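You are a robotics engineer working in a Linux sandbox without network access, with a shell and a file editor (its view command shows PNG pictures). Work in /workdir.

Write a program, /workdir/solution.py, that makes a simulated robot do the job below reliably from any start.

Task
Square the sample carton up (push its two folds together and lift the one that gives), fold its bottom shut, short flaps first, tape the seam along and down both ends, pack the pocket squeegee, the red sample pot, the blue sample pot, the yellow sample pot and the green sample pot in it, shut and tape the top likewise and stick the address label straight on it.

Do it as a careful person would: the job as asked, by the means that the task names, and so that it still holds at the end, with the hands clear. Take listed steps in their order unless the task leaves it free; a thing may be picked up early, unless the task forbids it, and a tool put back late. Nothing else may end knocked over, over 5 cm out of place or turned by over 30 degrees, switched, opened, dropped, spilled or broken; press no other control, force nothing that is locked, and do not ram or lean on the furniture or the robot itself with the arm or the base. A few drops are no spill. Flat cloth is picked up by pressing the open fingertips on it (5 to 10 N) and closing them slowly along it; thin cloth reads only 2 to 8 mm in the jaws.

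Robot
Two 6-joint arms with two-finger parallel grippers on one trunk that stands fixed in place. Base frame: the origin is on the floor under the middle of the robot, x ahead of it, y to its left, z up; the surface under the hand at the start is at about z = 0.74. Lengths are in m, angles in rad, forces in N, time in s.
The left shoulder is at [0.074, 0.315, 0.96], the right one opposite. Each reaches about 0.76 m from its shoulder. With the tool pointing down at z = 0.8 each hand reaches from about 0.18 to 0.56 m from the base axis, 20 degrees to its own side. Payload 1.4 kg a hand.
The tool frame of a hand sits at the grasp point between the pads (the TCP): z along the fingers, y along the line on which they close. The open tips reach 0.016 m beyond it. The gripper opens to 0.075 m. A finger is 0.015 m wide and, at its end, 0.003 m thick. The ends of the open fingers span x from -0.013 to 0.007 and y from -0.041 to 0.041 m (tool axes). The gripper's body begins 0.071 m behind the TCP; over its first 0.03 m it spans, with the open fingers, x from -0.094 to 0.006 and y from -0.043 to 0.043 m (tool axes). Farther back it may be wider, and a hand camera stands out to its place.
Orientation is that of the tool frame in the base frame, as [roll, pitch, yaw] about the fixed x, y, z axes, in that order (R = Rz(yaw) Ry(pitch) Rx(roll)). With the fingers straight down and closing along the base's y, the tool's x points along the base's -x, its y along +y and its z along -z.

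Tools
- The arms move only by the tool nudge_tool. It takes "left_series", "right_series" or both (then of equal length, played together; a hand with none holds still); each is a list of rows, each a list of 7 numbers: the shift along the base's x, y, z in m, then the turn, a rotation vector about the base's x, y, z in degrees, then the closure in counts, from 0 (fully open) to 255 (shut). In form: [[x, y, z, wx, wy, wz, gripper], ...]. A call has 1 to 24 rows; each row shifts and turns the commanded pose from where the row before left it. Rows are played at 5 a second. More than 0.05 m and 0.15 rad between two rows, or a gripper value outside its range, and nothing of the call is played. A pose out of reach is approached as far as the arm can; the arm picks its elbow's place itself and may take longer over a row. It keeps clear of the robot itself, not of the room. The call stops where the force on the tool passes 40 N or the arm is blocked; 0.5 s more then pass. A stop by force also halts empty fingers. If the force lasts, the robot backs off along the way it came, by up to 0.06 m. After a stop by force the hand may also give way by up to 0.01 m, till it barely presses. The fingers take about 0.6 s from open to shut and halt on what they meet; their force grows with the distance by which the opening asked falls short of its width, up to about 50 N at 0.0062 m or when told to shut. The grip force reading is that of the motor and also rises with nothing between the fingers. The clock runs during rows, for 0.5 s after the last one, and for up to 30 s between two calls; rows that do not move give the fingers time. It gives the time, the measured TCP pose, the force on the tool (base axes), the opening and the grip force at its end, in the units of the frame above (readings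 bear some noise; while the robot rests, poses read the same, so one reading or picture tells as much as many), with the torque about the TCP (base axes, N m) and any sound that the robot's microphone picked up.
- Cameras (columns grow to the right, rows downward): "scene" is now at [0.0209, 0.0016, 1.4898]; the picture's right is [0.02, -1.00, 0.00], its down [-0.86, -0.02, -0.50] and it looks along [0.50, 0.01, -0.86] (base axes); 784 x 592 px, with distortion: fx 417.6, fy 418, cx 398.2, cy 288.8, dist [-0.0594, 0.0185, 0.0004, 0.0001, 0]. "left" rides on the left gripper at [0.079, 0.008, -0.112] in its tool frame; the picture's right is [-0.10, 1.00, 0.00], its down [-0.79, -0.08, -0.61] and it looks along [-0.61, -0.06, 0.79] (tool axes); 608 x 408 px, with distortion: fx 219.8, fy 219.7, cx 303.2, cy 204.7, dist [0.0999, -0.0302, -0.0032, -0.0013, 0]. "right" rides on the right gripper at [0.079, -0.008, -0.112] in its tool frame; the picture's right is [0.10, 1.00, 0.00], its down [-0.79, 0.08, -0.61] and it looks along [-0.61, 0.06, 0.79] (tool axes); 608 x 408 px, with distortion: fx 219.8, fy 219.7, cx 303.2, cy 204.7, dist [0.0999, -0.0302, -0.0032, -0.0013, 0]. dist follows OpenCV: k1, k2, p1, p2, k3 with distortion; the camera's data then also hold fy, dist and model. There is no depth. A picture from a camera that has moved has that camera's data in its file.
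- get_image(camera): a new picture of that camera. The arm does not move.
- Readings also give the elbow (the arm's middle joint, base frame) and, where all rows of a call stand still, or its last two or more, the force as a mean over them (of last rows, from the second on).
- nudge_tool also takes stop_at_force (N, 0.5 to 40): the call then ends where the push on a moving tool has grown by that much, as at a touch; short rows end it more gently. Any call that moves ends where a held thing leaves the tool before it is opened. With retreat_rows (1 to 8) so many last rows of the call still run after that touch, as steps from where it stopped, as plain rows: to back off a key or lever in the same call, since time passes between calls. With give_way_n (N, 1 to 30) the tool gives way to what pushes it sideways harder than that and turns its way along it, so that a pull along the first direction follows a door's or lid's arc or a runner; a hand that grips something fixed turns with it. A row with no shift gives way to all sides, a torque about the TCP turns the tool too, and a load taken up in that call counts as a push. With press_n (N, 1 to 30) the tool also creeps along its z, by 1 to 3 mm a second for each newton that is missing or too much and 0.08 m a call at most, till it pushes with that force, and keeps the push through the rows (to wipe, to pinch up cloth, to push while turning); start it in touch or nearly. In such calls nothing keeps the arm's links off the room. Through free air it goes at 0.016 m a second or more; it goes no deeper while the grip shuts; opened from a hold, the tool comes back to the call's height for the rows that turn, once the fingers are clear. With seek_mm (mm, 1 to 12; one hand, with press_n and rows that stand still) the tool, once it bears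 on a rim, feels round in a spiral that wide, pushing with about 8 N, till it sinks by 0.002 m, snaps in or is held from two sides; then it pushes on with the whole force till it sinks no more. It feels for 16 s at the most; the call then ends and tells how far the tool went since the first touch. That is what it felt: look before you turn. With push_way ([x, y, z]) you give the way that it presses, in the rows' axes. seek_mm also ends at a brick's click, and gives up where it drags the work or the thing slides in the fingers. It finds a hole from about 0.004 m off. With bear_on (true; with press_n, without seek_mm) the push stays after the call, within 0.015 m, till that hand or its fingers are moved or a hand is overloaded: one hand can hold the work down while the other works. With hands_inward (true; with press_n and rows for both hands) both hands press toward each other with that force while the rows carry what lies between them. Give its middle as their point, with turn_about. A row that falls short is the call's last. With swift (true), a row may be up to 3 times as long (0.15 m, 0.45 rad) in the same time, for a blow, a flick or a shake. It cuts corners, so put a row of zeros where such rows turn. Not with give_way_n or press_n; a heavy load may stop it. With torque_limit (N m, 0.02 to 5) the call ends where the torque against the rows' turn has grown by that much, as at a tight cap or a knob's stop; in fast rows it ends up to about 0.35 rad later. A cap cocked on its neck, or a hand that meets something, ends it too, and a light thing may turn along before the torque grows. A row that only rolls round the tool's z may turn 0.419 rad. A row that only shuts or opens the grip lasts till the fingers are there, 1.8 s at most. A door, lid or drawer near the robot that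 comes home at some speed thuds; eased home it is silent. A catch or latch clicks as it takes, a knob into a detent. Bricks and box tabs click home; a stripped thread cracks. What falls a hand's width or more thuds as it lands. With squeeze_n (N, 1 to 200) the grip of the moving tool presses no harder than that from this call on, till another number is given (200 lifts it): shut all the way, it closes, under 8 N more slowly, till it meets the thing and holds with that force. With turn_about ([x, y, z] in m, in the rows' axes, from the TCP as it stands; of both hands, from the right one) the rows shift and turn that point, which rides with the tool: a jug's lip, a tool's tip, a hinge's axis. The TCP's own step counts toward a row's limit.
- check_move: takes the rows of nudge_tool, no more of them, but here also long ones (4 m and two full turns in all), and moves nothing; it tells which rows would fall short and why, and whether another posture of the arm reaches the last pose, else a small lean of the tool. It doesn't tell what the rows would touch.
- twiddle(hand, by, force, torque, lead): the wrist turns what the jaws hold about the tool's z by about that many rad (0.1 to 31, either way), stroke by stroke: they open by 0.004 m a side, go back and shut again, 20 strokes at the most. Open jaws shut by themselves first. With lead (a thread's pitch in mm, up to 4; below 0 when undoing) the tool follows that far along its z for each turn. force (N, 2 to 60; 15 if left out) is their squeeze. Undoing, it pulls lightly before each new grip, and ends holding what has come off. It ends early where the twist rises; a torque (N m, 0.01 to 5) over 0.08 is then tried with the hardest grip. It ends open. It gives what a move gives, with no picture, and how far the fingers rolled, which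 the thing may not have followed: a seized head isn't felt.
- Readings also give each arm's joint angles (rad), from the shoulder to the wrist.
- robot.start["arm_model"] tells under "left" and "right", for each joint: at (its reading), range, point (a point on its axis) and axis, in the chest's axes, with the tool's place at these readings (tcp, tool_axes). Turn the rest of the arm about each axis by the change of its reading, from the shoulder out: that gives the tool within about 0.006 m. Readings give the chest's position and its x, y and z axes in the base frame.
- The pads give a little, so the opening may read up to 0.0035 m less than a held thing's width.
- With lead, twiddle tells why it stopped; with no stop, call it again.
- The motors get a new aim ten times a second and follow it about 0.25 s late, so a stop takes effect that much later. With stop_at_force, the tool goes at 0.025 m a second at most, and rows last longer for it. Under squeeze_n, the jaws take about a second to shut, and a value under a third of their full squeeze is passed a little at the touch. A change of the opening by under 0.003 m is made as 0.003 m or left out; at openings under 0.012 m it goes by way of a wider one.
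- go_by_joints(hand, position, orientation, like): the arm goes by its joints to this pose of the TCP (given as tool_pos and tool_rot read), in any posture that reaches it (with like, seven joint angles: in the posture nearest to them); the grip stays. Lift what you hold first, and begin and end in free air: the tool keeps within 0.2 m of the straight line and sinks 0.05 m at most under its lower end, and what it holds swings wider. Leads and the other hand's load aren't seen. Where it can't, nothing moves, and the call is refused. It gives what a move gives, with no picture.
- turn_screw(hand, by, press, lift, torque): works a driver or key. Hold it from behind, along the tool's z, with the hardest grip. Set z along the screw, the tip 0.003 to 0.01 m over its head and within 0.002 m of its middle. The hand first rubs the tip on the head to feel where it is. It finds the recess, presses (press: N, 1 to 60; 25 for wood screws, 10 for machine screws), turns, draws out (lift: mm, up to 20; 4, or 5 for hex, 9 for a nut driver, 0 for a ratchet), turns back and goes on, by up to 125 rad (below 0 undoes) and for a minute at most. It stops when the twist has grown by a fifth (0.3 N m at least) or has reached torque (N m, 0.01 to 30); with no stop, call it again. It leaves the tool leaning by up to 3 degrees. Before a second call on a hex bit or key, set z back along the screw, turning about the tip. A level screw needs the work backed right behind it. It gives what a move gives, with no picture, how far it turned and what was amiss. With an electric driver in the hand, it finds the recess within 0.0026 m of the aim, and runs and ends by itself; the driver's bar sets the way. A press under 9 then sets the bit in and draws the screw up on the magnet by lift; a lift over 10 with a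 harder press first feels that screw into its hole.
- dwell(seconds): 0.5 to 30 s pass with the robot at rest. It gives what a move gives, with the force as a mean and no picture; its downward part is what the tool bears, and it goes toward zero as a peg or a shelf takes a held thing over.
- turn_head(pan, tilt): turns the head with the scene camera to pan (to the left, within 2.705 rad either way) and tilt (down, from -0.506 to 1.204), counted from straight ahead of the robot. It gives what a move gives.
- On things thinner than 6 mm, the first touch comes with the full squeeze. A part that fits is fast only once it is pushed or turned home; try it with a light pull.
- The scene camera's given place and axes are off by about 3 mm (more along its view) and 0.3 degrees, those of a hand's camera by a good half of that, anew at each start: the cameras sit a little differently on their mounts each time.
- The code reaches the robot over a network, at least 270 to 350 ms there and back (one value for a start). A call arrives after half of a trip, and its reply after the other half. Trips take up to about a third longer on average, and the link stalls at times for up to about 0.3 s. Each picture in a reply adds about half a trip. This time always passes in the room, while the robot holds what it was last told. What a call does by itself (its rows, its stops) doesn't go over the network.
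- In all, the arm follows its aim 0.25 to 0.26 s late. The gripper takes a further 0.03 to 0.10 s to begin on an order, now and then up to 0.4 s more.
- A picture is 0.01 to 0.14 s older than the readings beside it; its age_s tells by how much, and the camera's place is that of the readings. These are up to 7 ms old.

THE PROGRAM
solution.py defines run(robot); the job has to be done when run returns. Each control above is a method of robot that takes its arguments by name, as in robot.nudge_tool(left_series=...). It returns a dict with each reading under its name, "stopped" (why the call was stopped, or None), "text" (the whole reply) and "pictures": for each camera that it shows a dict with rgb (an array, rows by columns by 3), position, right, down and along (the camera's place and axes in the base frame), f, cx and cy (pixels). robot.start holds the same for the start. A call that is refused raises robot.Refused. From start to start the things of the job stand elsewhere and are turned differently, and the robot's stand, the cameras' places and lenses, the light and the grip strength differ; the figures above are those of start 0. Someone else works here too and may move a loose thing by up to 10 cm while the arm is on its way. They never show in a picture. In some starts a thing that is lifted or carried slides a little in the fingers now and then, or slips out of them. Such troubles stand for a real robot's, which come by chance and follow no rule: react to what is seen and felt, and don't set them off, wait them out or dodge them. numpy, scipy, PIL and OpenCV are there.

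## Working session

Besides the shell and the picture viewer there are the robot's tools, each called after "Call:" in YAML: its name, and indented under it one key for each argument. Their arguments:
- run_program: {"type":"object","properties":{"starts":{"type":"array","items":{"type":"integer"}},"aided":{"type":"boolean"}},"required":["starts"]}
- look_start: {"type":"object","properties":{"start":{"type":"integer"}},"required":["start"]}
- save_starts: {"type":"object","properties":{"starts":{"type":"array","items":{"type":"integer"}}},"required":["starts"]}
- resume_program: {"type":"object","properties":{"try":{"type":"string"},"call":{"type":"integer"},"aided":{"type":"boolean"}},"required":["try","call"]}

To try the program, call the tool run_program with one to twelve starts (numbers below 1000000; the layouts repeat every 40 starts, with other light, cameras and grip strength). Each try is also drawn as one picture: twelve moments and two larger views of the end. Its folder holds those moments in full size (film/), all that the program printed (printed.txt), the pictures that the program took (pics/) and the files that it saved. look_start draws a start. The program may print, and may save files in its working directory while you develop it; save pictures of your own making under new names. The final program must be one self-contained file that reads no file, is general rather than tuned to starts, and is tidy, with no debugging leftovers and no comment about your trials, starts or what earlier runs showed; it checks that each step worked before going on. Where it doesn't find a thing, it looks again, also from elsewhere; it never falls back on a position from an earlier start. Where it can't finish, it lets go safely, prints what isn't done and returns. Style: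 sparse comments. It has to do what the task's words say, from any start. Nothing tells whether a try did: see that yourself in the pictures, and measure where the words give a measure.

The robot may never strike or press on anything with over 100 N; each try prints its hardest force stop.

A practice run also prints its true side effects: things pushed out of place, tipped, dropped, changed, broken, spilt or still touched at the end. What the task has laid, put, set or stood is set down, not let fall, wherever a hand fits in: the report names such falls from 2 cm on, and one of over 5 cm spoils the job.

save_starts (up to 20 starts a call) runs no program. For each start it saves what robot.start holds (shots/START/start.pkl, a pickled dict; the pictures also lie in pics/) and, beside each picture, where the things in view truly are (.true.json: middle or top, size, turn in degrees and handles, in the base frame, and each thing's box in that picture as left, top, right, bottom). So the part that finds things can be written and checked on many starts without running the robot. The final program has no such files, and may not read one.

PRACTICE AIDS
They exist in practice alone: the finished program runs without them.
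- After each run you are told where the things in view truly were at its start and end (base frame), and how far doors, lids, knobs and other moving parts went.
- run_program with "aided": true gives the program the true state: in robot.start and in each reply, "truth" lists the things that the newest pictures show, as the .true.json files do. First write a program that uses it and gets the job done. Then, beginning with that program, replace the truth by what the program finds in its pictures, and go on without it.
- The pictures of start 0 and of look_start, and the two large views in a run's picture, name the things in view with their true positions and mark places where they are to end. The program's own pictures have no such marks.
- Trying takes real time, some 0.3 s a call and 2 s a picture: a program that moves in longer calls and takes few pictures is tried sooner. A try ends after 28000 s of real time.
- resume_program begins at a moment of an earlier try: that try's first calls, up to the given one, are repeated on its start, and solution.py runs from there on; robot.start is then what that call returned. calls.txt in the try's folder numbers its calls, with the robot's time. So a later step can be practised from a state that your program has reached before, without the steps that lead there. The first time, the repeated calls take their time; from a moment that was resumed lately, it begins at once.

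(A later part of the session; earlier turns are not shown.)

```bash
cd /workdir/dev; cat pack.py
```

```text
PINCH = vec(-0.003, 0, 0.008)
FLOOR = 0.008
# The hand's pitch in taking each thing, and its stations along the carton's floor: along, across, turn, roll, pitch.
# The hand just fits between the flaps. The red pot sweeps the squeegee to the left end.
SLOTS = {'squeegee': (7, [(0.016, 0, 10, 8, 11)]),
         'red': (6, [(0.06, 0, 0, 0, 30), (0.045, 0, 0, 0, 21), (0.03, 0, 0, 0, 12), (0.011, 0, 0, 0, 3), (0.013, 0.034, 0, 16, 4)]),
         'blue': (6, [(0.058, -0.008, 0, 0, 30), (0.045, -0.022, 0, -8, 21), (0.03, -0.036, 0, -17, 13), (0.011, -0.036, 0, -16, 4)]),
         'yellow': (42, [(0.072, 0.004, 0, 0, 44), (0.076, 0.04, 12, 14, 45)]),
         'green': (42, [(0.074, -0.022, -8, -10, 45)])}
GAPE = {'squeegee': 0.068, **dict.fromkeys(POTS, 0.074)}
HANGING_BEADS = np.concatenate([beads((0, y, 0.07), (-0.065, y, 0.035), 0.018, 3) for y in (-0.012, 0.012)])
LABEL_BEADS = np.concatenate([beads((0.02, y, -0.01), (0.075, y, -0.062), 0.012, 4) for y in (-0.03, 0, 0.03)])


def tilted(turn, roll, pitch):
    return rot(Z, turn) @ rot(X, roll) @ rot(Y, -pitch) @ DOWN


def aligned(name, x, turn):
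    """The thing's place with the turn that it takes on between jaws of that turn."""
    return vec(x[0], x[1], turn if name in POTS else turn + (x[2] - turn + 90) // 180 * 180)


def packable(name, roll, pitch, *_):
    return abs(pitch - SLOTS[name][0]) <= 11 and abs(roll) <= 8


def gripping(name, x, turn, roll, pitch, aside=0.0):
    """The hand's pose on a thing. The squeegee is packed by its far end, and fetched by its near half."""
    o, C = standing_at(x)
    R = tilted(turn, roll, pitch)
    if name in POTS:
        return o + 0.037 * Z - R @ PINCH, R
    along = (0.033 if packable(name, roll, pitch) else -0.025 * abs(R[2, 0])) * np.sign(C[:, 0] @ rot(Z, turn)[:, 0])
    return o + C @ vec(along, aside, 0.0155 + 0.03 * abs(R[2, 1]) + 0.004 * abs(R[2, 0])) - R @ PINCH, R


def beads_of(name, x):
    return carried(POT_BEADS if name in POTS else SQUEEGEE_BEADS, *standing_at(x))


class Job(Folder):
    """Packs and labels the carton."""

    def plan_grip(self, name, x):
        """The hand's turn, roll, pitch and sideways shift for a thing, fit for packing if there is room, and that room."""
        room, pitch = self.room.judge('left', width=GAPE[name]), SLOTS[name][0]
        ample = (GAPE[name] - 0.056) / 2

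        def worth(d):
            askew = 0.0 if name in POTS else abs(aligned(name, x, d[0])[2] - x[2])
            pose = gripping(name, x, *d)
            margin = min(self.body.margin('left', shifted(pose, ahead * X)) for ahead in (0, 0.008))
            leaning = askew + 2 * abs(d[1]) + (abs(d[2] - pitch) if packable(name, *d[1:]) else 50 + 0.2 * abs(d[2]))
            excess = max(0, askew - 30) + max(0, abs(d[1]) - 15)
            return min(room(pose), ample) - 0.06 * max(0, 0.25 - margin) - 0.00005 * leaning - 0.0005 * excess
        turns = range(-110, 111, 20) if name in POTS else (x[2] + 90) % 180 - 90 + vec(-180, 0, 180)
        radial = heading(-homeward('left', x))
        kinds = (0, 0, pitch, 0), (0, 0, pitch + 10, 0), (0, 0, 30, 0), (30, 15, 30, 0.012), (-30, -15, 30, 0.012)
        starts = sorted((vec(turn, 0, 0, 0) + kind for turn in turns for kind in kinds), key=lambda d: 1e-6 * abs(d[0] - radial) - worth(d))
        best = max((climb(worth, d, (15, 5, 8, 0.003), 140, ample - 0.0001) for d in starts[:3]), key=worth)
        return best, room(gripping(name, x, *best))

    def check_tray(self):
        x, others = self.things['tray'][1], self.room.solids(['tray'])
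        fits = (fit(self.view, TRAY, x, (span, span, 200 * span), others, 2400) for span in (0.005, 0.03, 0.1))
        self.things['tray'] = RIM, next((y for y, share in fits if share > 0.88), x)

    def pick(self, name):
        """Lifts a thing with the left hand. Gives the hand's angles, or nothing if the thing did not come along."""
        body, plans = self.body, []

        def grasp(x):
            angles, room = self.plan_grip(name, x)
            if room < -0.008:
                raise Trouble(f'the hand has no room at the {called(name)}')
            plans.append(angles)
            return gripping(name, x, *angles)

        def grips_well():
            return (0.044 if name in POTS else 0.027) < body.width('left') < 0.062
        pose = self.hover('left', name, grasp, GAPE[name])
        body.jaws(left=0, rows=7, squeeze_n=14)
        if grips_well():
            x = aligned(name, self.things.pop(name)[1], plans[-1][0])
            self.room.held['left'] = held_by(pose, beads_of(name, x))
            self.in_hand, self.upright = (name, plans[-1]), pose[1].T @ rot(Z, x[2])
            self.rise(0.08 if name in POTS else 0.12, 'left', skip=['tray'])
            if grips_well():
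                return plans[-1]
            if self.has_hold():
                body.move(left=pose, step=0.012)
        self.release(GAPE[name])
        self.rise(0.08, 'left', skip=[name])
        return None

    def has_hold(self):
        if self.body.width('left') > 0.012:
            return True
        self.in_hand, self.room.held['left'] = None, NOTHING
        return False

    def release(self, opening):
        self.body.jaws(left=opening)
        self.in_hand, self.room.held['left'] = None, NOTHING

    def bring_near(self, name, angles):
        """Sets the held thing down where the hand can take it anew for packing."""
        room, load, spots = self.room.judge('left', width=GAPE[name]), self.room.held['left'], []
        blocks, pitch = Blocks(self.room.blocks()), SLOTS[name][0]
        for reach in np.arange(0.28, 0.5, 0.025):
            for turn in range(-50, 61, 6):
                x = vec(*vec(0.06, 0.3) + reach * rot(Z, turn)[:2, 0], turn)
                gaps = blocks.clearance(beads_of(name, x)) - 0.01, 0.3 * (x[0] - self.room.edge - 0.05)
                if min(gaps) > 0:
                    rooms = (room(gripping(name, x, turn, *lean)) for lean in (angles[1:], (0, pitch)))
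                    spots.append((min(*gaps, *rooms, 0.015) - 0.00002 * abs(turn) - 0.05 * max(0, 0.26 - x[1]), x))
        if not spots:
            raise Trouble(f'no free place to take the {called(name)} anew')
        x = max(spots, key=lambda spot: spot[0])[1]
        pose = shifted(gripping(name, x, x[2], *angles[1:]), -0.003 * Z)
        ways = self.ways_up({'left': pose}, 0.085)
        self.carry_over(name, ways['left'][-1])
        if self.has_hold():
            self.descend({'left': ways['left'][1:]})
            self.body.move(left=pose, step=0.008)
            self.things[name] = SHAPES[name], vec(*(pose[0] + pose[1] @ load[:, :3].mean(0))[:2], heading((pose[1] @ self.upright)[:, 0]))
            self.release(GAPE[name])
            self.rise(0.08, 'left', skip=[name])

    def floor_stations(self, name, x):
        o, C = standing_at(x)
        poses = []
        for along, across, *angles in SLOTS[name][1]:
            R = C @ tilted(*angles)
            balls = carried(self.room.held['left'], np.zeros(3), R)
            p = o + C @ vec(along, across, 0) - R @ PINCH
            poses.append((vec(p[0], p[1], TABLE + FLOOR - (balls[:, 2] - balls[:, 3]).min()), R))
        return poses

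    def way_out(self, x, pose):
        """Poses that lead up out of the carton: straight past the things in it, then as the flaps leave room."""
        room = self.room.judge('left', ['carton'], 0.062, self.room.held['left'], WELL.blocks(x[:3]))
        return [pose, shifted(pose, 0.025 * Z)] + way_up(room, shifted(pose, 0.05 * Z), 0.14, PINCH, 0.02)

    def carry_over(self, name, pose):
        """Brings the held thing to a pose in the air, with room for the squeegee to hang down."""
        if name in POTS:
            return self.room.travel(left=pose)
        held = self.room.held['left']
        self.room.held['left'] = np.r_[held, HANGING_BEADS]
        try:
            way = self.ways_up({'left': pose}, 0.055)['left']
            self.room.travel(left=way[-1])
        finally:
            self.room.held['left'] = held
        self.body.move(left=way[-2::-1], step=0.02)

    def lower_in(self, name):
        """Brings the held thing down to the carton's floor. Gives its stations there, or nothing if the way is blocked."""
        body = self.body
        floor = self.floor_stations(name, self.carton)
        way = self.way_out(self.carton, shifted(floor[0], 0.004 * Z))
        self.carry_over(name, way[-1])
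        if not self.has_hold() or not self.in_place():
            return None
        body.settle('left')
        for k in (5, 3, 2, 1, 0):
            body.move(left=way[k:][-2::-1] if k == 5 else way[k:k + 1], step=0.012)
            if body.pose('left')[0][2] - way[k][0][2] > 0.011 or not self.has_hold():
                body.relax('left')
                body.move(left=way[k + 1:], step=0.025)
                return None
            if k > 1:
                body.settle('left', tries=1)
        return floor

    def put_in(self, name):
        body = self.body
        for _ in range(3):
            floor = self.lower_in(name)
            if floor:
                body.move(left=[shifted(pose, 0.003 * Z) for pose in floor] + floor[-1:], step=0.006, turn=0.05, rest=2)
                self.release(0.062)
                body.move(left=self.way_out(self.carton, floor[-1])[1:], step=0.02)
                self.packed.append(name)
            self.park('left')
            self.see_carton()
            if floor or not self.has_hold():
                return bool(floor)
            if self.packing_room(self.carton) < -0.005:
                break
        raise Trouble(f'the {called(name)} does not go into the carton')

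    def packing_room(self, x):
        o, C = standing_at(x)
        poses = [touch(o + C @ vec(s, w, height), C @ tilted(0, 470 * w, pitch))
                 for s, w, height, pitch in ((0.016, 0, 0.012, 11), (0.012, 0, 0.1, 3), (0.013, 0.034, 0.09, 4), (0.013, -0.034, 0.09, 4), (0.08, 0, 0.03, 45))]
        return self.room.spare([{'left': pose} for pose in poses])

    def spread(self):
        """Bends the short flaps outward, so that the hand does not land on their edges."""
        body, self.loose = self.body, {'short': 16}

        def station(x, angle, moment=0.0):
            return {h: inside_short_flap(h, self.rim(x), angle, moment) for h in SIDE}
        x = self.begin(lambda x: station(x, 14), 0.05, lambda x: self.room.spare([station(x, a) for a in (14, -55)]), (0.39, -0.05, -85))
        body.through([station(x, a, np.interp(-a, (-5, 0, 30, 55), (0, 0.08, 0.2, 0.25))) for a in np.linspace(5, -55, 7)], step=0.012)
        body.wait(6)
        body.through([station(x, a, moment) for a, moment in ((-45, 0.15), (-30, 0.05), (-15, 0), (0, 0))], step=0.012)
        self.expect(short=-25)
        if self.finish(0.05, walls=2, short=12)[[5, 7]].max() > -8:
            raise Trouble('the top flaps do not stay open')

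    def pack(self, name):
        self.arrange(self.packing_room, (0.38, -0.025, -76), pressed=False)
        for _ in range(6):
            self.search('left', name, also=[other for other in POTS if other in self.things and other != name])
            self.check_tray()
            angles = self.pick(name)
            if angles is None:
                continue
            if not packable(name, *angles[1:]):
                self.bring_near(name, angles)
            elif self.put_in(name):
                return self.body.jaws(left=0, rows=1, squeeze_n=200)
        raise Trouble(f'the {called(name)} could not be packed')

    def label_grip(self, x, more=()):
        """The room for the hand at the label's end, and its dip and turn."""
        o, C = standing_at(x)
        room = self.room.judge('right', ['feeder', 'carton'], 0.03, more=[FEEDER.blocks(x)[0], *more])
        options = [(min(0.008, *(room(pinching(o + 0.075 * Z - back * C[:, 1], C[:, 1], dip, turn)) for back in (0.043, 0.088)))
                    - 0.00005 * (abs(dip - 28) + abs(turn - 9)), dip, turn) for dip in (28, 36, 44) for turn in (9, 0, 22, -12)]
        return max(options)

    def label_place(self, x):
        c, u, w = self.top(x)
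        return c - 0.029 * w, u

    def labelling_room(self, x):
        middle, u = self.label_place(x)
        o, C = standing_at(self.things['feeder'][1])
        _, dip, turn = self.grip_for_label
        hand = np.concatenate(arm_beads('right', pinching(o + 0.075 * Z - 0.07 * C[:, 1], C[:, 1], dip, turn), 0.03))
        stations = [{'right': laying(middle, -u, 0.075, turn)}, {'right': shifted(laying(middle, -u, 0.008, turn), 0.03 * u)},
                    {h: on_label(h, middle, u, 0.05, 5) for h in SIDE}]
        return min(self.room.spare(stations, (0.045, 0.045)), Blocks(Carton(270).blocks(x)).clearance(hand) - 0.01)

    def peel(self):
        body = self.body
        for _ in range(3):
            self.search('right', 'feeder')
            x = self.things['feeder'][1]
            (o, C), (_, dip, turn) = standing_at(x), self.label_grip(x, Carton(270).blocks(self.carton))
            along, end = C[:, 1], o + 0.075 * Z - 0.043 * C[:, 1]
            body.jaws(right=0.04, rows=1)
            ways = self.ways_up({'right': pinching(end - 0.03 * along, along, dip, turn)}, 0.08)
            self.room.travel(right=ways['right'][-1])
            if paper_share(body.look('right'), o + 0.075 * Z, 0.04 * along, 0.022 * C[:, 0]) > 0.4:
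                break
        self.descend(ways)
        for back in (0, 0.008, 0.016):
            body.move(right=pinching(end - back * along, along, dip, turn), step=0.01)
            body.settle('right')
            body.jaws(right=0)
            if body.width('right') < 0.003:
                break
            body.jaws(right=0.04)
        else:
            body.move(right=ways['right'][0], step=0.01)
            raise Trouble('the fingers catch the feeder instead of the label')
        self.label_turn, self.room.held['right'] = turn, held_by(pinching(np.zeros(3), X, 25, turn), LABEL_BEADS)
        pull = (0.012, 0.003), (0.03, 0.012), (0.045, 0.04), (0.045, 0.08)
        body.move(right=[pinching(end - back * along + up * Z, along, dip, turn) for back, up in pull], step=0.006)
        body.move(right=pinching(end - 0.045 * along + 0.16 * Z, along, 30, turn), step=0.015)

    def lay_label(self, middle, u):
        self.body.move(right=[laying(middle, -u, height, self.label_turn) for height in (0.062, 0.045, 0.025, 0.008)], step=0.006)

    def leave_label(self, middle, u):
        """Draws the open fingers off the label's end."""
        self.body.jaws(right=0.012)
        turn, self.label_turn, self.room.held['right'] = self.label_turn, None, NOTHING
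        self.body.move(right=[shifted(laying(middle, -u, height, turn), back * u) for height, back in ((0.01, 0.03), (0.05, 0.035))], step=0.008)

    def smooth_label(self, middle, u):
        """The left hand holds the label down while the right one lets go; then both stroke it from the middle out."""
        body = self.body
        body.jaws(left=0.045, rows=1)
        self.room.held['right'] = NOTHING
        self.room.travel(left=on_label('left', middle, u, 0.02, 0, 0.07))
        body.move(left=on_label('left', middle, u, 0.02, 0, 0.015))
        body.settle('left')
        body.follow([{'left': on_label('left', middle, u, 0.02, force)} for force in (2, 5)], limit=4, yielding=['left'], step=0.008)
        self.leave_label(middle, u)
        body.jaws(right=0.045, rows=1)
        body.move(right=[on_label('right', middle, u, 0.03, 0, 0.06), on_label('right', middle, u, 0.012, 0, 0.02)], step=0.025)
        body.settle('right')
        strokes = (0.02, 0.012), (0.025, 0.025), (0.038, 0.038), (0.052, 0.052)
        body.follow([{h: on_label(h, middle, u, along, 5) for h, along in zip(SIDE, both)} for both in strokes], limit=4, yielding=SIDE, step=0.008)
        body.let_up(*SIDE)

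    def label(self):
        def over(x):
            middle, u = self.label_place(x)
            return {'right': laying(middle, -u, 0.08, self.label_turn)}
        if self.label_turn is None:
            self.grip_for_label = self.label_grip(self.things['feeder'][1])
            self.arrange(self.labelling_room, (0.41, -0.06, -90))
            self.peel()
        middle, u = self.label_place(self.begin(over, 0.04))
        if paper_share(self.look(), middle - 0.02 * u + 0.04 * Z, 0.02 * (u + Z), 0.02 * cross(Z, u)) < 0.2:
            self.label_turn, self.room.held['right'] = None, NOTHING
            raise Trouble('the label did not come along')
        self.lay_label(middle, u)
        self.smooth_label(middle, u)
        middle, u = self.label_place(self.finish(0.06))
        if paper_share(self.seen[1], middle, 0.045 * u, 0.028 * cross(Z, u)) < 0.5:
            raise Trouble('the label does not lie in its place')

    def lay_down(self):
        if self.in_hand and self.has_hold():
            self.bring_near(*self.in_hand)
        if self.gun_home is not None and self.has_gun():
            self.return_gun()

    def return_label(self):
        if self.label_turn is not None:
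            o, C = standing_at(self.things['feeder'][1])
            self.room.travel(right=laying(o + 0.075 * Z, C[:, 1], 0.09, self.label_turn))
            self.lay_label(o + 0.075 * Z, -C[:, 1])
            self.leave_label(o + 0.075 * Z, -C[:, 1])

    def withdraw(self):
        """Parks the hands; if one cannot get there, the robot is left to find the way."""
        for last_resort, h in product((False, True), SIDE):
            try:
                self.park(h)
            except Halted:
                if last_resort:
                    self.body.anchor(h, PARK[h])

    def let_go(self, for_good):
        """Takes the hands off the work and lays down what they hold."""
        busy = [h for h in SIDE if self.body.pose(h)[0][2] < PARK[h][0][2] - 0.02 or self.body.goal[h][2].any()]
        lift = [lambda: self.body.let_up(*busy), lambda: self.rise(0.08, *busy)]
        for action in lift * bool(busy) + [self.lay_down] + [self.return_label] * for_good + [self.withdraw, self.lay_down, self.park]:
            try:
                action()
            except (Trouble, self.body.robot.Refused):
                continue

    def attempt(self, step):
        """Does a step, if need be anew from where the things then stand."""
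        self.loose = {}
        for tries_left in (3, 2, 1, 0):
            try:
                if tries_left < 3 and self.seen:
                    self.lay_down()
                    self.see_carton(**self.loose)
                return step()
            except (Trouble, self.body.robot.Refused):
                self.let_go(not tries_left)
                if not tries_left:
                    raise

    def steps(self):
        closing = [('fold the short {} flaps', self.fold_short), ('fold the long {} flaps', self.fold_long), ('tape the {}', self.tape)]
        return ([('look round', self.take_stock), ('square the carton', self.square_up), ('turn it bottom up', self.turn_bottom_up)]
                + [(text.format('bottom'), step) for text, step in closing] + [('stand it upright', self.stand_upright), ('open its top', self.spread)]
                + [(f'pack the {called(name)}', lambda name=name: self.pack(name)) for name in SLOTS]
                + [(text.format('top'), step) for text, step in closing] + [('stick the label on', self.label), ('lay the tape gun as it lay', self.straighten_gun)])


def run(robot):
    job = Job(robot)
    steps = job.steps()
    for i, (_, step) in enumerate(steps):
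        try:
            job.attempt(step)
        except (Trouble, robot.Refused) as trouble:
            print(f'Stopped, as {trouble}. Not done:', '; '.join(text for text, _ in steps[i:]))
            return
```

```bash
cd /workdir/dev; cat poses.py
```

```text
FORWARD = {0: 0.126, 90: 0.0785, 180: 0.0528}
ROLLER, ROLLER_RADIUS = vec(0.139, -0.049, 0), 0.012
WALL, PAD_EDGE = HALF_L + 0.002 + ROLLER_RADIUS, vec(0.007, 0, 0.016)
GRIP_AT, GRIP = vec(-0.055, -0.017, -0.006), rot(Y, -15) @ DOWN @ rot(Z, 180)
GUN_BEADS = np.r_[beads((-0.143, -0.017, 0), (-0.03, -0.017, 0), 0.016, 7), [(0.128, -0.04, 0, 0.027), (0.09, -0.02, 0, 0.027)],
                  np.c_[HUB + ring_edges(0.03)[:, 0], np.full(8, 0.029)]]
RIM = Shape([((s * 0.083, 0, 0.006), (0.003, 0.125, 0.006)) for s in (-1, 1)] + [((0, s * 0.123, 0.006), (0.085, 0.003, 0.006)) for s in (-1, 1)])
FULL_TRAY = Shape([((0, 0, -0.1), (0.086, 0.126, 0.112))])
BERTH = Shape([((0, 0.026, 0.037), (0.062, 0.061, 0.039)), ((0, 0, 0.075), (0.044, 0.063, 0.006))])
WELL = Shape([((s * 0.1245, 0, 0.09), (0.02, 0.115, 0.09)) for s in (-1, 1)] + [((0, s * 0.0945, 0.09), (0.145, 0.02, 0.09)) for s in (-1, 1)])
POT_BEADS = np.c_[np.concatenate([ring_edges(0.024).reshape(-1, 3)[::3] + z * Z for z in (0.007, 0.043)]), np.full(32, 0.003)]
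SQUEEGEE_BEADS = np.concatenate([beads((-0.042, y, z), (0.042, y, z), 0.003, 7) for y in (-0.024, 0, 0.024) for z in (0.007, 0.023)])


def held_by(pose, balls):
    """Balls in the axes of a tool."""
    return np.c_[(balls[:, :3] - pose[0]) @ pose[1], balls[:, 3]]


def outline(roll, x):
    """Balls spread over the carton's walls and flaps."""
    grid = np.array([(a, b, 0) for a in np.linspace(-1, 1, 6) for b in (-1, 1)])
    points = np.concatenate([middle + grid * half @ R.T for middle, R, half, _ in Carton(roll).blocks(x)])
    return np.c_[points, np.full(len(points), 0.003)]


def axes_of(x, height=0.0):
    """The carton's middle at a height over the table, its long axis (to the right) and its short one (away)."""
    o, C = standing_at(x)
    return o + height * Z, C[:, 0], C[:, 1]


def leaning(toward, deg, camera):
    """Tool axes for fingers that point down while the hand leans toward a level direction."""
    a = np.radians(deg)
    return frame(-unit(toward) * np.sin(a) - Z * np.cos(a), camera)


def touch(point, R, force=(0, 0, 0), tip=TIP):
    return pressing((point - R @ tip, R), force, point)


def homeward(h, point):
    return vec(0.06 - point[0], 0.3 * SIDE[h] - point[1], 0)


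def dragging(h, x, before, force=0.0, height=0.0):
    """A closed hand on the flat carton, leaning sideways, where the fingertips grip best."""
    point, last = (o - 0.1 * SIDE[h] * u for o, u, _ in (axes_of(y, 0.012 + height) for y in (x, before)))
    home, ahead = homeward(h, point), (point - last) / (np.linalg.norm(point - last) + 0.002)
    R = leaning(home, np.interp(np.linalg.norm(home), (0.25, 0.65), (15, 48)), SIDE[h] * cross(home, Z))
    return touch(point, R, force * (0.3 * ahead - Z))


def tube(x, along, across, height):
    """A point given from the middle of the wall on which the carton lies."""
    o, u, w = axes_of(x, height)
    return o + (along - 0.075 * np.cos(np.radians(x[3]))) * u + across * w


def sheared(x, angle):
    return np.r_[tube(x, 0.075 * np.cos(np.radians(angle)), 0, 0)[:2], x[2], angle, x[4:]]


def backstop(x, post, lean, height=-0.003, gap=0.0, force=0.0):
    """The closed left hand on the table against the left fold. Its post is a place along the fold and a pitch."""
    (_, u, w), (across, pitch) = axes_of(x), post
    point = tube(x, -0.107 - gap, across, height + 0.00015 * pitch)
    return touch(point, rot(u, pitch) @ leaning(-u, lean, -w), force * (0.3 * u - 0.45 * Z))


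def scooping(x, along, height, slope):
    """The open right hand's lower fingertip at the flat carton's right fold."""
    _, u, w = axes_of(x)
    R = leaning(u, 90 - slope, -w)
    return touch(tube(x, along, -0.032, height), R, tip=TIP - np.sign(R[2, 1]) * 0.0405 * Y)


def squeezing(x, post, length, force=0.0):
    """The lifted right fold between the open fingers, at that distance from the left fold."""
    fold = vec(-0.105, 0) + length * rot(Z, 20)[:2, 0]
    point = tube(x, fold[0], 0, fold[1])
    return pressing(scooping(x, *fold - 0.087 * rot(Z, 35)[:2, 0], 35), force * unit(tube(x, -0.105, post[0], 0) - point), point)


def shearing(x, post, angle, force=0.0, gap=0.0):
    """Upright closed fingers that push the right fold toward the left one, with the walls at that angle."""
    _, u, w = axes_of(x)
    a, across = np.radians(angle), post[0] - 0.01
    fold = tube(x, 0.105 + 0.152 * np.cos(a), across, 0.004 + 0.152 * np.sin(a))
    inward = unit(tube(x, -0.105, across, 0) - fold)
    point, below = fold - gap * inward, min(np.interp(angle, (30, 70), (0.018, 0.008)), fold[2] - TABLE - 0.02)
    return pressing((point + 0.009 * u - below * Z, frame(-Z, -w)), force * inward, point)


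def on_tube(x, angle, down=0.0, over=0.0, height=0.0):
    """The closed right hand on the upper wall, pushing down the side walls, which stand at that angle, and across them."""
    _, u, w = axes_of(x)
    up = rot(w, -angle) @ u
    return touch(tube(x, 0.065, -0.01, 0.005 + height) + 0.152 * up, leaning(u, 38, -w), over * cross(up, w) - down * up)


def clamp(x, height, stance, force=0.0, gap=0.0, weight=0.0):
    """Both closed hands on the middles of the end walls. The stance is a pitch and a turn, for both or for each."""
    c, u, w = axes_of(x, height)
    return {h: touch(c - SIDE[h] * (HALF_L + gap) * u, rot(Z, turn) @ rot(u, pitch) @ leaning(-SIDE[h] * u, 42, -w),
                     force * SIDE[h] * u + weight / 2 * Z)
            for h, (pitch, turn) in zip(SIDE, np.broadcast_to(stance, (2, 2)))}


def on_short_flap(h, rim, angle, moment=0.0):
    c, u, w = rim
    n, a = -SIDE[h] * u, np.radians(angle)
    out, lever = n * np.cos(a) + Z * np.sin(a), np.interp(angle, (80, 135), (0.06, 0.042))
    point = c + HALF_L * n + lever * (Z * np.cos(a) - n * np.sin(a)) + 0.003 * out - 0.032 * w
    return touch(point, leaning(n, np.interp(angle, (0, 90, 135), (35, 28, 16)), -w), -moment / lever * out)


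def inside_short_flap(h, rim, angle, moment=0.0):
    c, u, w = rim
    n, a = -SIDE[h] * u, np.radians(angle)
    out = n * np.cos(a) + Z * np.sin(a)
    point = c + HALF_L * n + 0.055 * (Z * np.cos(a) - n * np.sin(a)) - 0.006 * out - 0.01 * w
    return touch(point, rot(u, 15) @ leaning(n, np.interp(angle, (-55, 0), (25, 0)), -w), moment / 0.055 * out)


def inside_long_flap(h, rim, angle, moment=0.0):
    """The left hand inside the far flap, or the right one inside the near flap."""
    c, u, w = rim
    n, a = SIDE[h] * w, np.radians(angle)
    out = n * np.cos(a) + Z * np.sin(a)
    point = c + 0.004 * Z + HALF_W * n + 0.056 * (Z * np.cos(a) - n * np.sin(a)) - 0.005 * out
    return touch(point, rot(u, 10) @ leaning(-SIDE[h] * u, 42, -SIDE[h] * u - 0.27 * w), moment / 0.056 * out)


def on_flap_root(rim, share=0.0, away=0.0, height=0.0):
    """The right hand on the folded short flap at its end, near the crease, where the flap gives least."""
    c, u, w = rim
    lean = unit(u - 0.6 * w)
    return touch(c + 0.091 * u - 0.028 * w + (height - 0.0064 * share) * Z, leaning(lean, 40, cross(lean, Z)), away * w - 16 * share * Z)


def astride_near_flap(rim, share=0.0, away=0.0, height=0.0):
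    """The right hand's jaws on the upright near flap, just above its crease."""
    c, u, w = rim
    return touch(c + 0.075 * u - (HALF_W - 0.001) * w + (0.014 + height) * Z, leaning(u, 6, -u), away * w - 6 * share * Z)


def on_long_flap(rim, side, along, angle, moment, R, pull=0.0):
    """A fingertip on the far (1) or the near (-1) long flap. R makes the tool's axes from the way out of the flap."""
    c, u, w = rim
    n, a = side * w, np.radians(angle)
    out, up = n * np.cos(a) + Z * np.sin(a), Z * np.cos(a) - n * np.sin(a)
    point = c + 0.004 * Z + along * u + HALF_W * n + 0.058 * up + 0.003 * out
    return touch(point, R(out), -moment / 0.058 * (out + 0.3 * np.cos(a) * up) - pull * n, vec(-0.003, 0, 0.017))


def on_near_flap(rim, angle, moment=0.0):
    return on_long_flap(rim, -1, 0.03, angle, moment, lambda out: leaning(-rim[2], np.interp(angle, (30, 88), (20, 30)), -rim[1]))


def on_far_flap(rim, angle, moment=0.0):
    """The left hand rolls with the flap, so that the side of its fingertip, which grips best, stays on it."""
    z = leaning(rot(Z, -np.interp(angle, (20, 70), (38, 12))) @ -rim[1], np.interp(angle, (0, 20, 45, 70), (73, 67, 54, 44)), X)[:, 2]
    return on_long_flap(rim, 1, 0.06, angle, moment, lambda out: frame(z, cross(out, z)))


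def holding_far_flap(rim, angle, moment=0.0, pull=0.0):
    """The left hand turned so that the near flap can pass it."""
    R = leaning(rot(Z, -np.interp(angle, (45, 88), (28, 16))) @ -rim[1], np.interp(angle, (45, 88), (55, 47)), -rim[2])
    return on_long_flap(rim, 1, 0.0, angle, moment, lambda out: R, pull)


def on_seam(top, force=0.0, height=0.0):
    """The open left hand with a finger on each long flap."""
    c, u, _ = top
    return touch(c - 0.04 * u + height * Z, leaning(-u, 45, -u), -force * Z, PAD_EDGE)


def on_corner(top, force=0.0, height=0.0):
    c, u, w = top
    return touch(c - 0.07 * u + 0.054 * w + height * Z, leaning(rot(Z, 144) @ u, 61, rot(Z, 193) @ u), -force * Z, vec(0.004, 0, 0.016))


def rolling(top, along, height, lean, force=(0, 0, 0)):
    """The gun nose down with its roller there, to lay tape from the right end to the left."""
    c, u, w = top
    point, G = c + along * u + height * Z, rot(w, -lean) @ np.column_stack([-Z, u, -w])
    return pressing((point + G @ (GRIP_AT - ROLLER), G @ GRIP), force, point)


def roller_of(pose):
    return pose[0] + pose[1] @ GRIP.T @ (ROLLER - GRIP_AT)


def on_handle(x, turn=0.0, grip=GRIP):
    o, G = standing_at(x)
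    return o + G @ GRIP_AT + GUN_HEIGHT * Z, rot(Z, turn) @ G @ grip


def pinching(point, along, dip, turn):
    """The right hand on the near end of a label that runs that way."""
    across = cross(Z, along)
    return touch(point, rot(across, dip) @ rot(Z, turn) @ frame(along, across))


def laying(middle, along, height, turn):
    """The hand with the label, whose far end lies in its place."""
    return pinching(middle + (0.057 - np.sqrt(0.1 ** 2 - min(height, 0.064) ** 2)) * along + height * Z, along, 25, turn)


def on_label(h, middle, u, along, force=0.0, height=0.0):
    n = -SIDE[h] * u
    return touch(middle + along * n + height * Z, leaning(n, 45, n), -force * Z, PAD_EDGE)
```

```bash
cd /workdir/dev; sed -n 314,400p job.py
```

```text
    def carry(self, goal):
        """Carries the carton toward a spot, as far as the hands have room without a new hold."""
        def hold(*spots):
            return self.clamp_room(self.roll, *spots, askew=self.clamp_room(self.roll, self.carton)[0] < 0.003)
        x = self.carton[:3]
        enough = min(0.008, hold(x)[0], hold(goal)[0]) - 0.002
        spot = next((y for y in np.linspace(goal, x, 4)[:3] if hold(x, y)[0] > enough), (x + goal) / 2)
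        x, stance = self.take(lambda x: hold(x, spot)[1])
        swept = np.concatenate([outline(self.roll, y) for y in np.linspace(x, np.r_[spot, x[3:]], 12)])
        blocks = Blocks(self.room.blocks(['carton']))
        lift = max((0.018, 0.028, 0.042, 0.065), key=lambda up: min(0.004, blocks.clearance(swept + vec(0, 0, up - 0.008, 0))) - 0.05 * up)
        height, force, weight = MIDDLE[self.roll] + lift, self.clamp_force(), 0.6 * len(self.packed)
        self.convey([clamp(y, height, stance, force, weight=weight) for y in np.linspace(x[:3], spot, 6)], step=0.012, turn=0.05)
        self.put(spot, self.roll, stance, walls=16 * (self.roll == 0))

    def rolling_room(self, x, stance=(66, 0)):
        """The lying tube must also stand far enough off for its mouth to show."""
        return min(self.room.spare([clamp(x, MIDDLE[self.roll], stance, 0, 0.015)]), 1.0 if self.roll else 0.3 * (x[0] - 0.32))

    def roll_over(self):
        """Turns the carton a quarter turn forward between both hands."""
        roll, below, ahead = self.roll, MIDDLE[self.roll], FORWARD[self.roll]

        def station(spot, share, force=0.0):
            a = np.radians(88 * share)
            height = below * np.cos(a) + ahead * np.sin(a) + np.interp(share, (0, 0.7, 1), (0.02, 0.016, 0.006))
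            return clamp(x[:3] + min(1.0, 2 * share) * (spot - x[:3]), height, (first - 88 * share, 0), force)

        def worth(spot):
            load = held_by(clamp(x, below, (first, 0))['left'], outline(roll, x))
            room = min(self.room.spare([station(spot, share) for share in (0.25, 0.5, 0.75)], loads=(load, NOTHING)),
                       self.room.spare([clamp(spot, ahead, (first - 88, 0), 0, 0.015)]),
                       self.standing_room(roll + 90, np.r_[spot, x[3:]]), self.clamp_room(roll + 90, spot)[0])
            return min(room, 0.012) - 0.0007 * (((spot - ROLLING) / vec(0.05, 0.05, 8)) ** 2).sum()
        self.loose = {}
        x, (first, _) = self.take(lambda x: max(((66, 0), (58, 0), (73, 0)), key=lambda s: min(0.01, self.rolling_room(x, s))),
                                  self.rolling_room, ROLLING)
        spot = best_spot(worth, ROLLING)
        self.loose = {'walls': 8 * (roll == 0), 'former': self.things['carton']}
        self.expect(spot, roll + 90, short=0, long=0)
        self.convey([station(spot, share, 6) for share in np.linspace(0, 1, 14)], step=0.02, turn=0.08)
        self.put(spot, roll + 90, (first - 88, 0), **self.loose)
        if self.roll == roll:
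            raise Trouble('the carton falls back')


def roomiest(room, choices):
    """The room that the first choice leaves, and that choice; where it is tight, the same for the best one."""
    first = min(0.012, room(choices[0])), choices[0]
    return first if first[0] > 0.007 else max(first, *((min(0.007, room(c)) - 0.001 * k, c) for k, c in enumerate(choices[1:])))


def best_spot(worth, usual):
    best = vec(*usual)
    for enough, ys, turns in ((0.011, (-0.08, -0.03, 0.02, 0.07), (-14, 0, 14)), (0.003, (-0.12, 0.11, 0.15, 0.19), (-20, -7, 7, 20))):
        if worth(best) < enough:
            start = max((vec(x, y, turn) + usual for x in (-0.09, -0.045, 0, 0.045) for y in ys for turn in turns), key=worth)
            best = max(best, climb(worth, start, (0.025, 0.025, 8), 90, 0.011), key=worth)
    if worth(best) < 0.003:
        starts = sorted(usual + vec(0.08, 0.12, 16) * np.random.default_rng(0).uniform(-1, 1, (300, 3)), key=worth)
        best = max(best, *(climb(worth, start, (0.012, 0.015, 4), 70) for start in starts[-3:]), key=worth)
    return best


def flat_carton(x):
    return vec(*x[:2] + 0.075 * _rz(x[2])[:2, 0], np.degrees(x[2]), 2, 0, 0, 0, 0)


class Folder(Bench):
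    """Squares the carton, folds its flaps and tapes them."""

    def scoop_slope(self, x):
        """The room for the right hand at the flat carton's fold, and its best slope."""
        def room(slope):
            return self.room.spare([{'right': scooping(x, along, 0, slope)} for along in (0.268, 0.238)], (0, 0.075))
        return roomiest(room, (36, 45))

    def post(self, x):
        """The room for both hands in raising the walls, and the left one's best post."""
        def room(post):
            return self.room.spare([{'left': backstop(x, post, lean, 0, 0.01), 'right': shearing(x, post, angle, 5, 0.01)}
                                    for lean, angle in ((32, 15), (48, 60), (54, 120))])
        return roomiest(room, ((-0.015, 0), (0.025, 0), (0.025, 16)))

    def squaring_room(self, x):
        room, post = self.post(x)
        return min(room, self.scoop_slope(x)[0], self.room.spare([{'right': squeezing(x, post, 0.37)}], (0, 0.075)),
```

```bash
cd /workdir/dev; cat tr.sh; cat lg.sh; cat build.sh; ls /workdir | head -50; W=160 ./lg.sh 099_start121 15 15 | head -60
```

```text
#!/bin/bash
# tr.sh run_start a b : compact trace
awk -F'[# ]' -v a=$2 -v b=$3 '$2>=a && $2<=b' /workdir/runs/$1/trace.txt | sed 's/nudge_tool play //; s/<[a-z_<]* t=[0-9]*//; s/  */ /g; s/\[ /[/g; s/ w0//g; s/ lag / /g'
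#!/bin/bash
# lg.sh run_start first_step last_step : compact log
awk -v a=$2 -v b=${3:-$2} '/^== [0-9]/{s=$2+0} s>=a&&s<=b' /workdir/runs/$1/log.txt | sed 's/see_carton/see/; s/ real [0-9]*//; s/ b[wb]=9[0-9]//g; s/ [Flr]b=\(89\|90\|91\)//g; s/\[ */[/g; s/  */ /g; s/ nudge_tool//; s/ hand out of reach, approached as far as the arm can//' | cut -c1-${W:-150}
#!/bin/bash
# build.sh [run step [stop]] : development build ; build.sh final
cd /workdir/dev; P="kin.py cam.py arms.py see.py find.py room.py poses.py job.py pack.py"
if [ "$1" = final ]; then cat $P > ../solution.py; else cat $P dbg.py > ../solution.py
[ -n "$2" ] && [ "$1" != - ] && { R=$(basename $(ls -d ../runs/$1* | head -1)); echo "RESUME = '$R', $2" >> ../solution.py; grep -h "^== $2 \|^== end" ../runs/$R/log.txt; }
[ -n "$3" ] && echo "STOP = $3" >> ../solution.py; [ -n "$4" ] && cat $4 >> ../solution.py; fi; python3 -m py_compile ../solution.py
__pycache__
dev
hyp.pkl
hyp2.pkl
pics
runs
shots
solution.py
start0
== 15 tape the top call 710 t=1589
 arranged [401 -90 -54.8] need 1 stand 46 clamp 6
 search gun [406 -463 25.9] err [2 2 1.9]
 #720 hover gun [404 -465 24.6] err [-0 0 0.6] 1.07
 #724 see [401 -90 -54.9 90.1 58 88 54 88] 0.90 | T [399 -90 792] -145.1 bt=53 Ft=53 rt=87
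 #727 still_there 0.77
 #737 see [400 -90 -55.0 90.1 90 88 90 88] 1.12 | T bt=90 Ft=90 lt=91 lw=90 rt=90
 #745 ['heard: snap, rip']
 #783 ['heard: snap, rip']
 #786 ['heard: snap']
 #801 ['heard: thud']
 #803 see [502 19 -77.8 90.1 90 88 90 88] 0.53 NOT FOUND | T bt=90 Ft=90 lt=90 lw=90 rt=90
 #805 see [523 26 -82.4 90.1 90 88 90 88] 0.56 NOT FOUND | T bt=90 Ft=90 lt=90 lw=90 rt=90
 #807 see [501 15 -76.7 90.1 90 88 90 88] 0.55 NOT FOUND | T [422 228 802] -120.9 bt=90 Ft=90 lt=90 lw=90 rt=90
 taped 0.7
 taped 0.9
```

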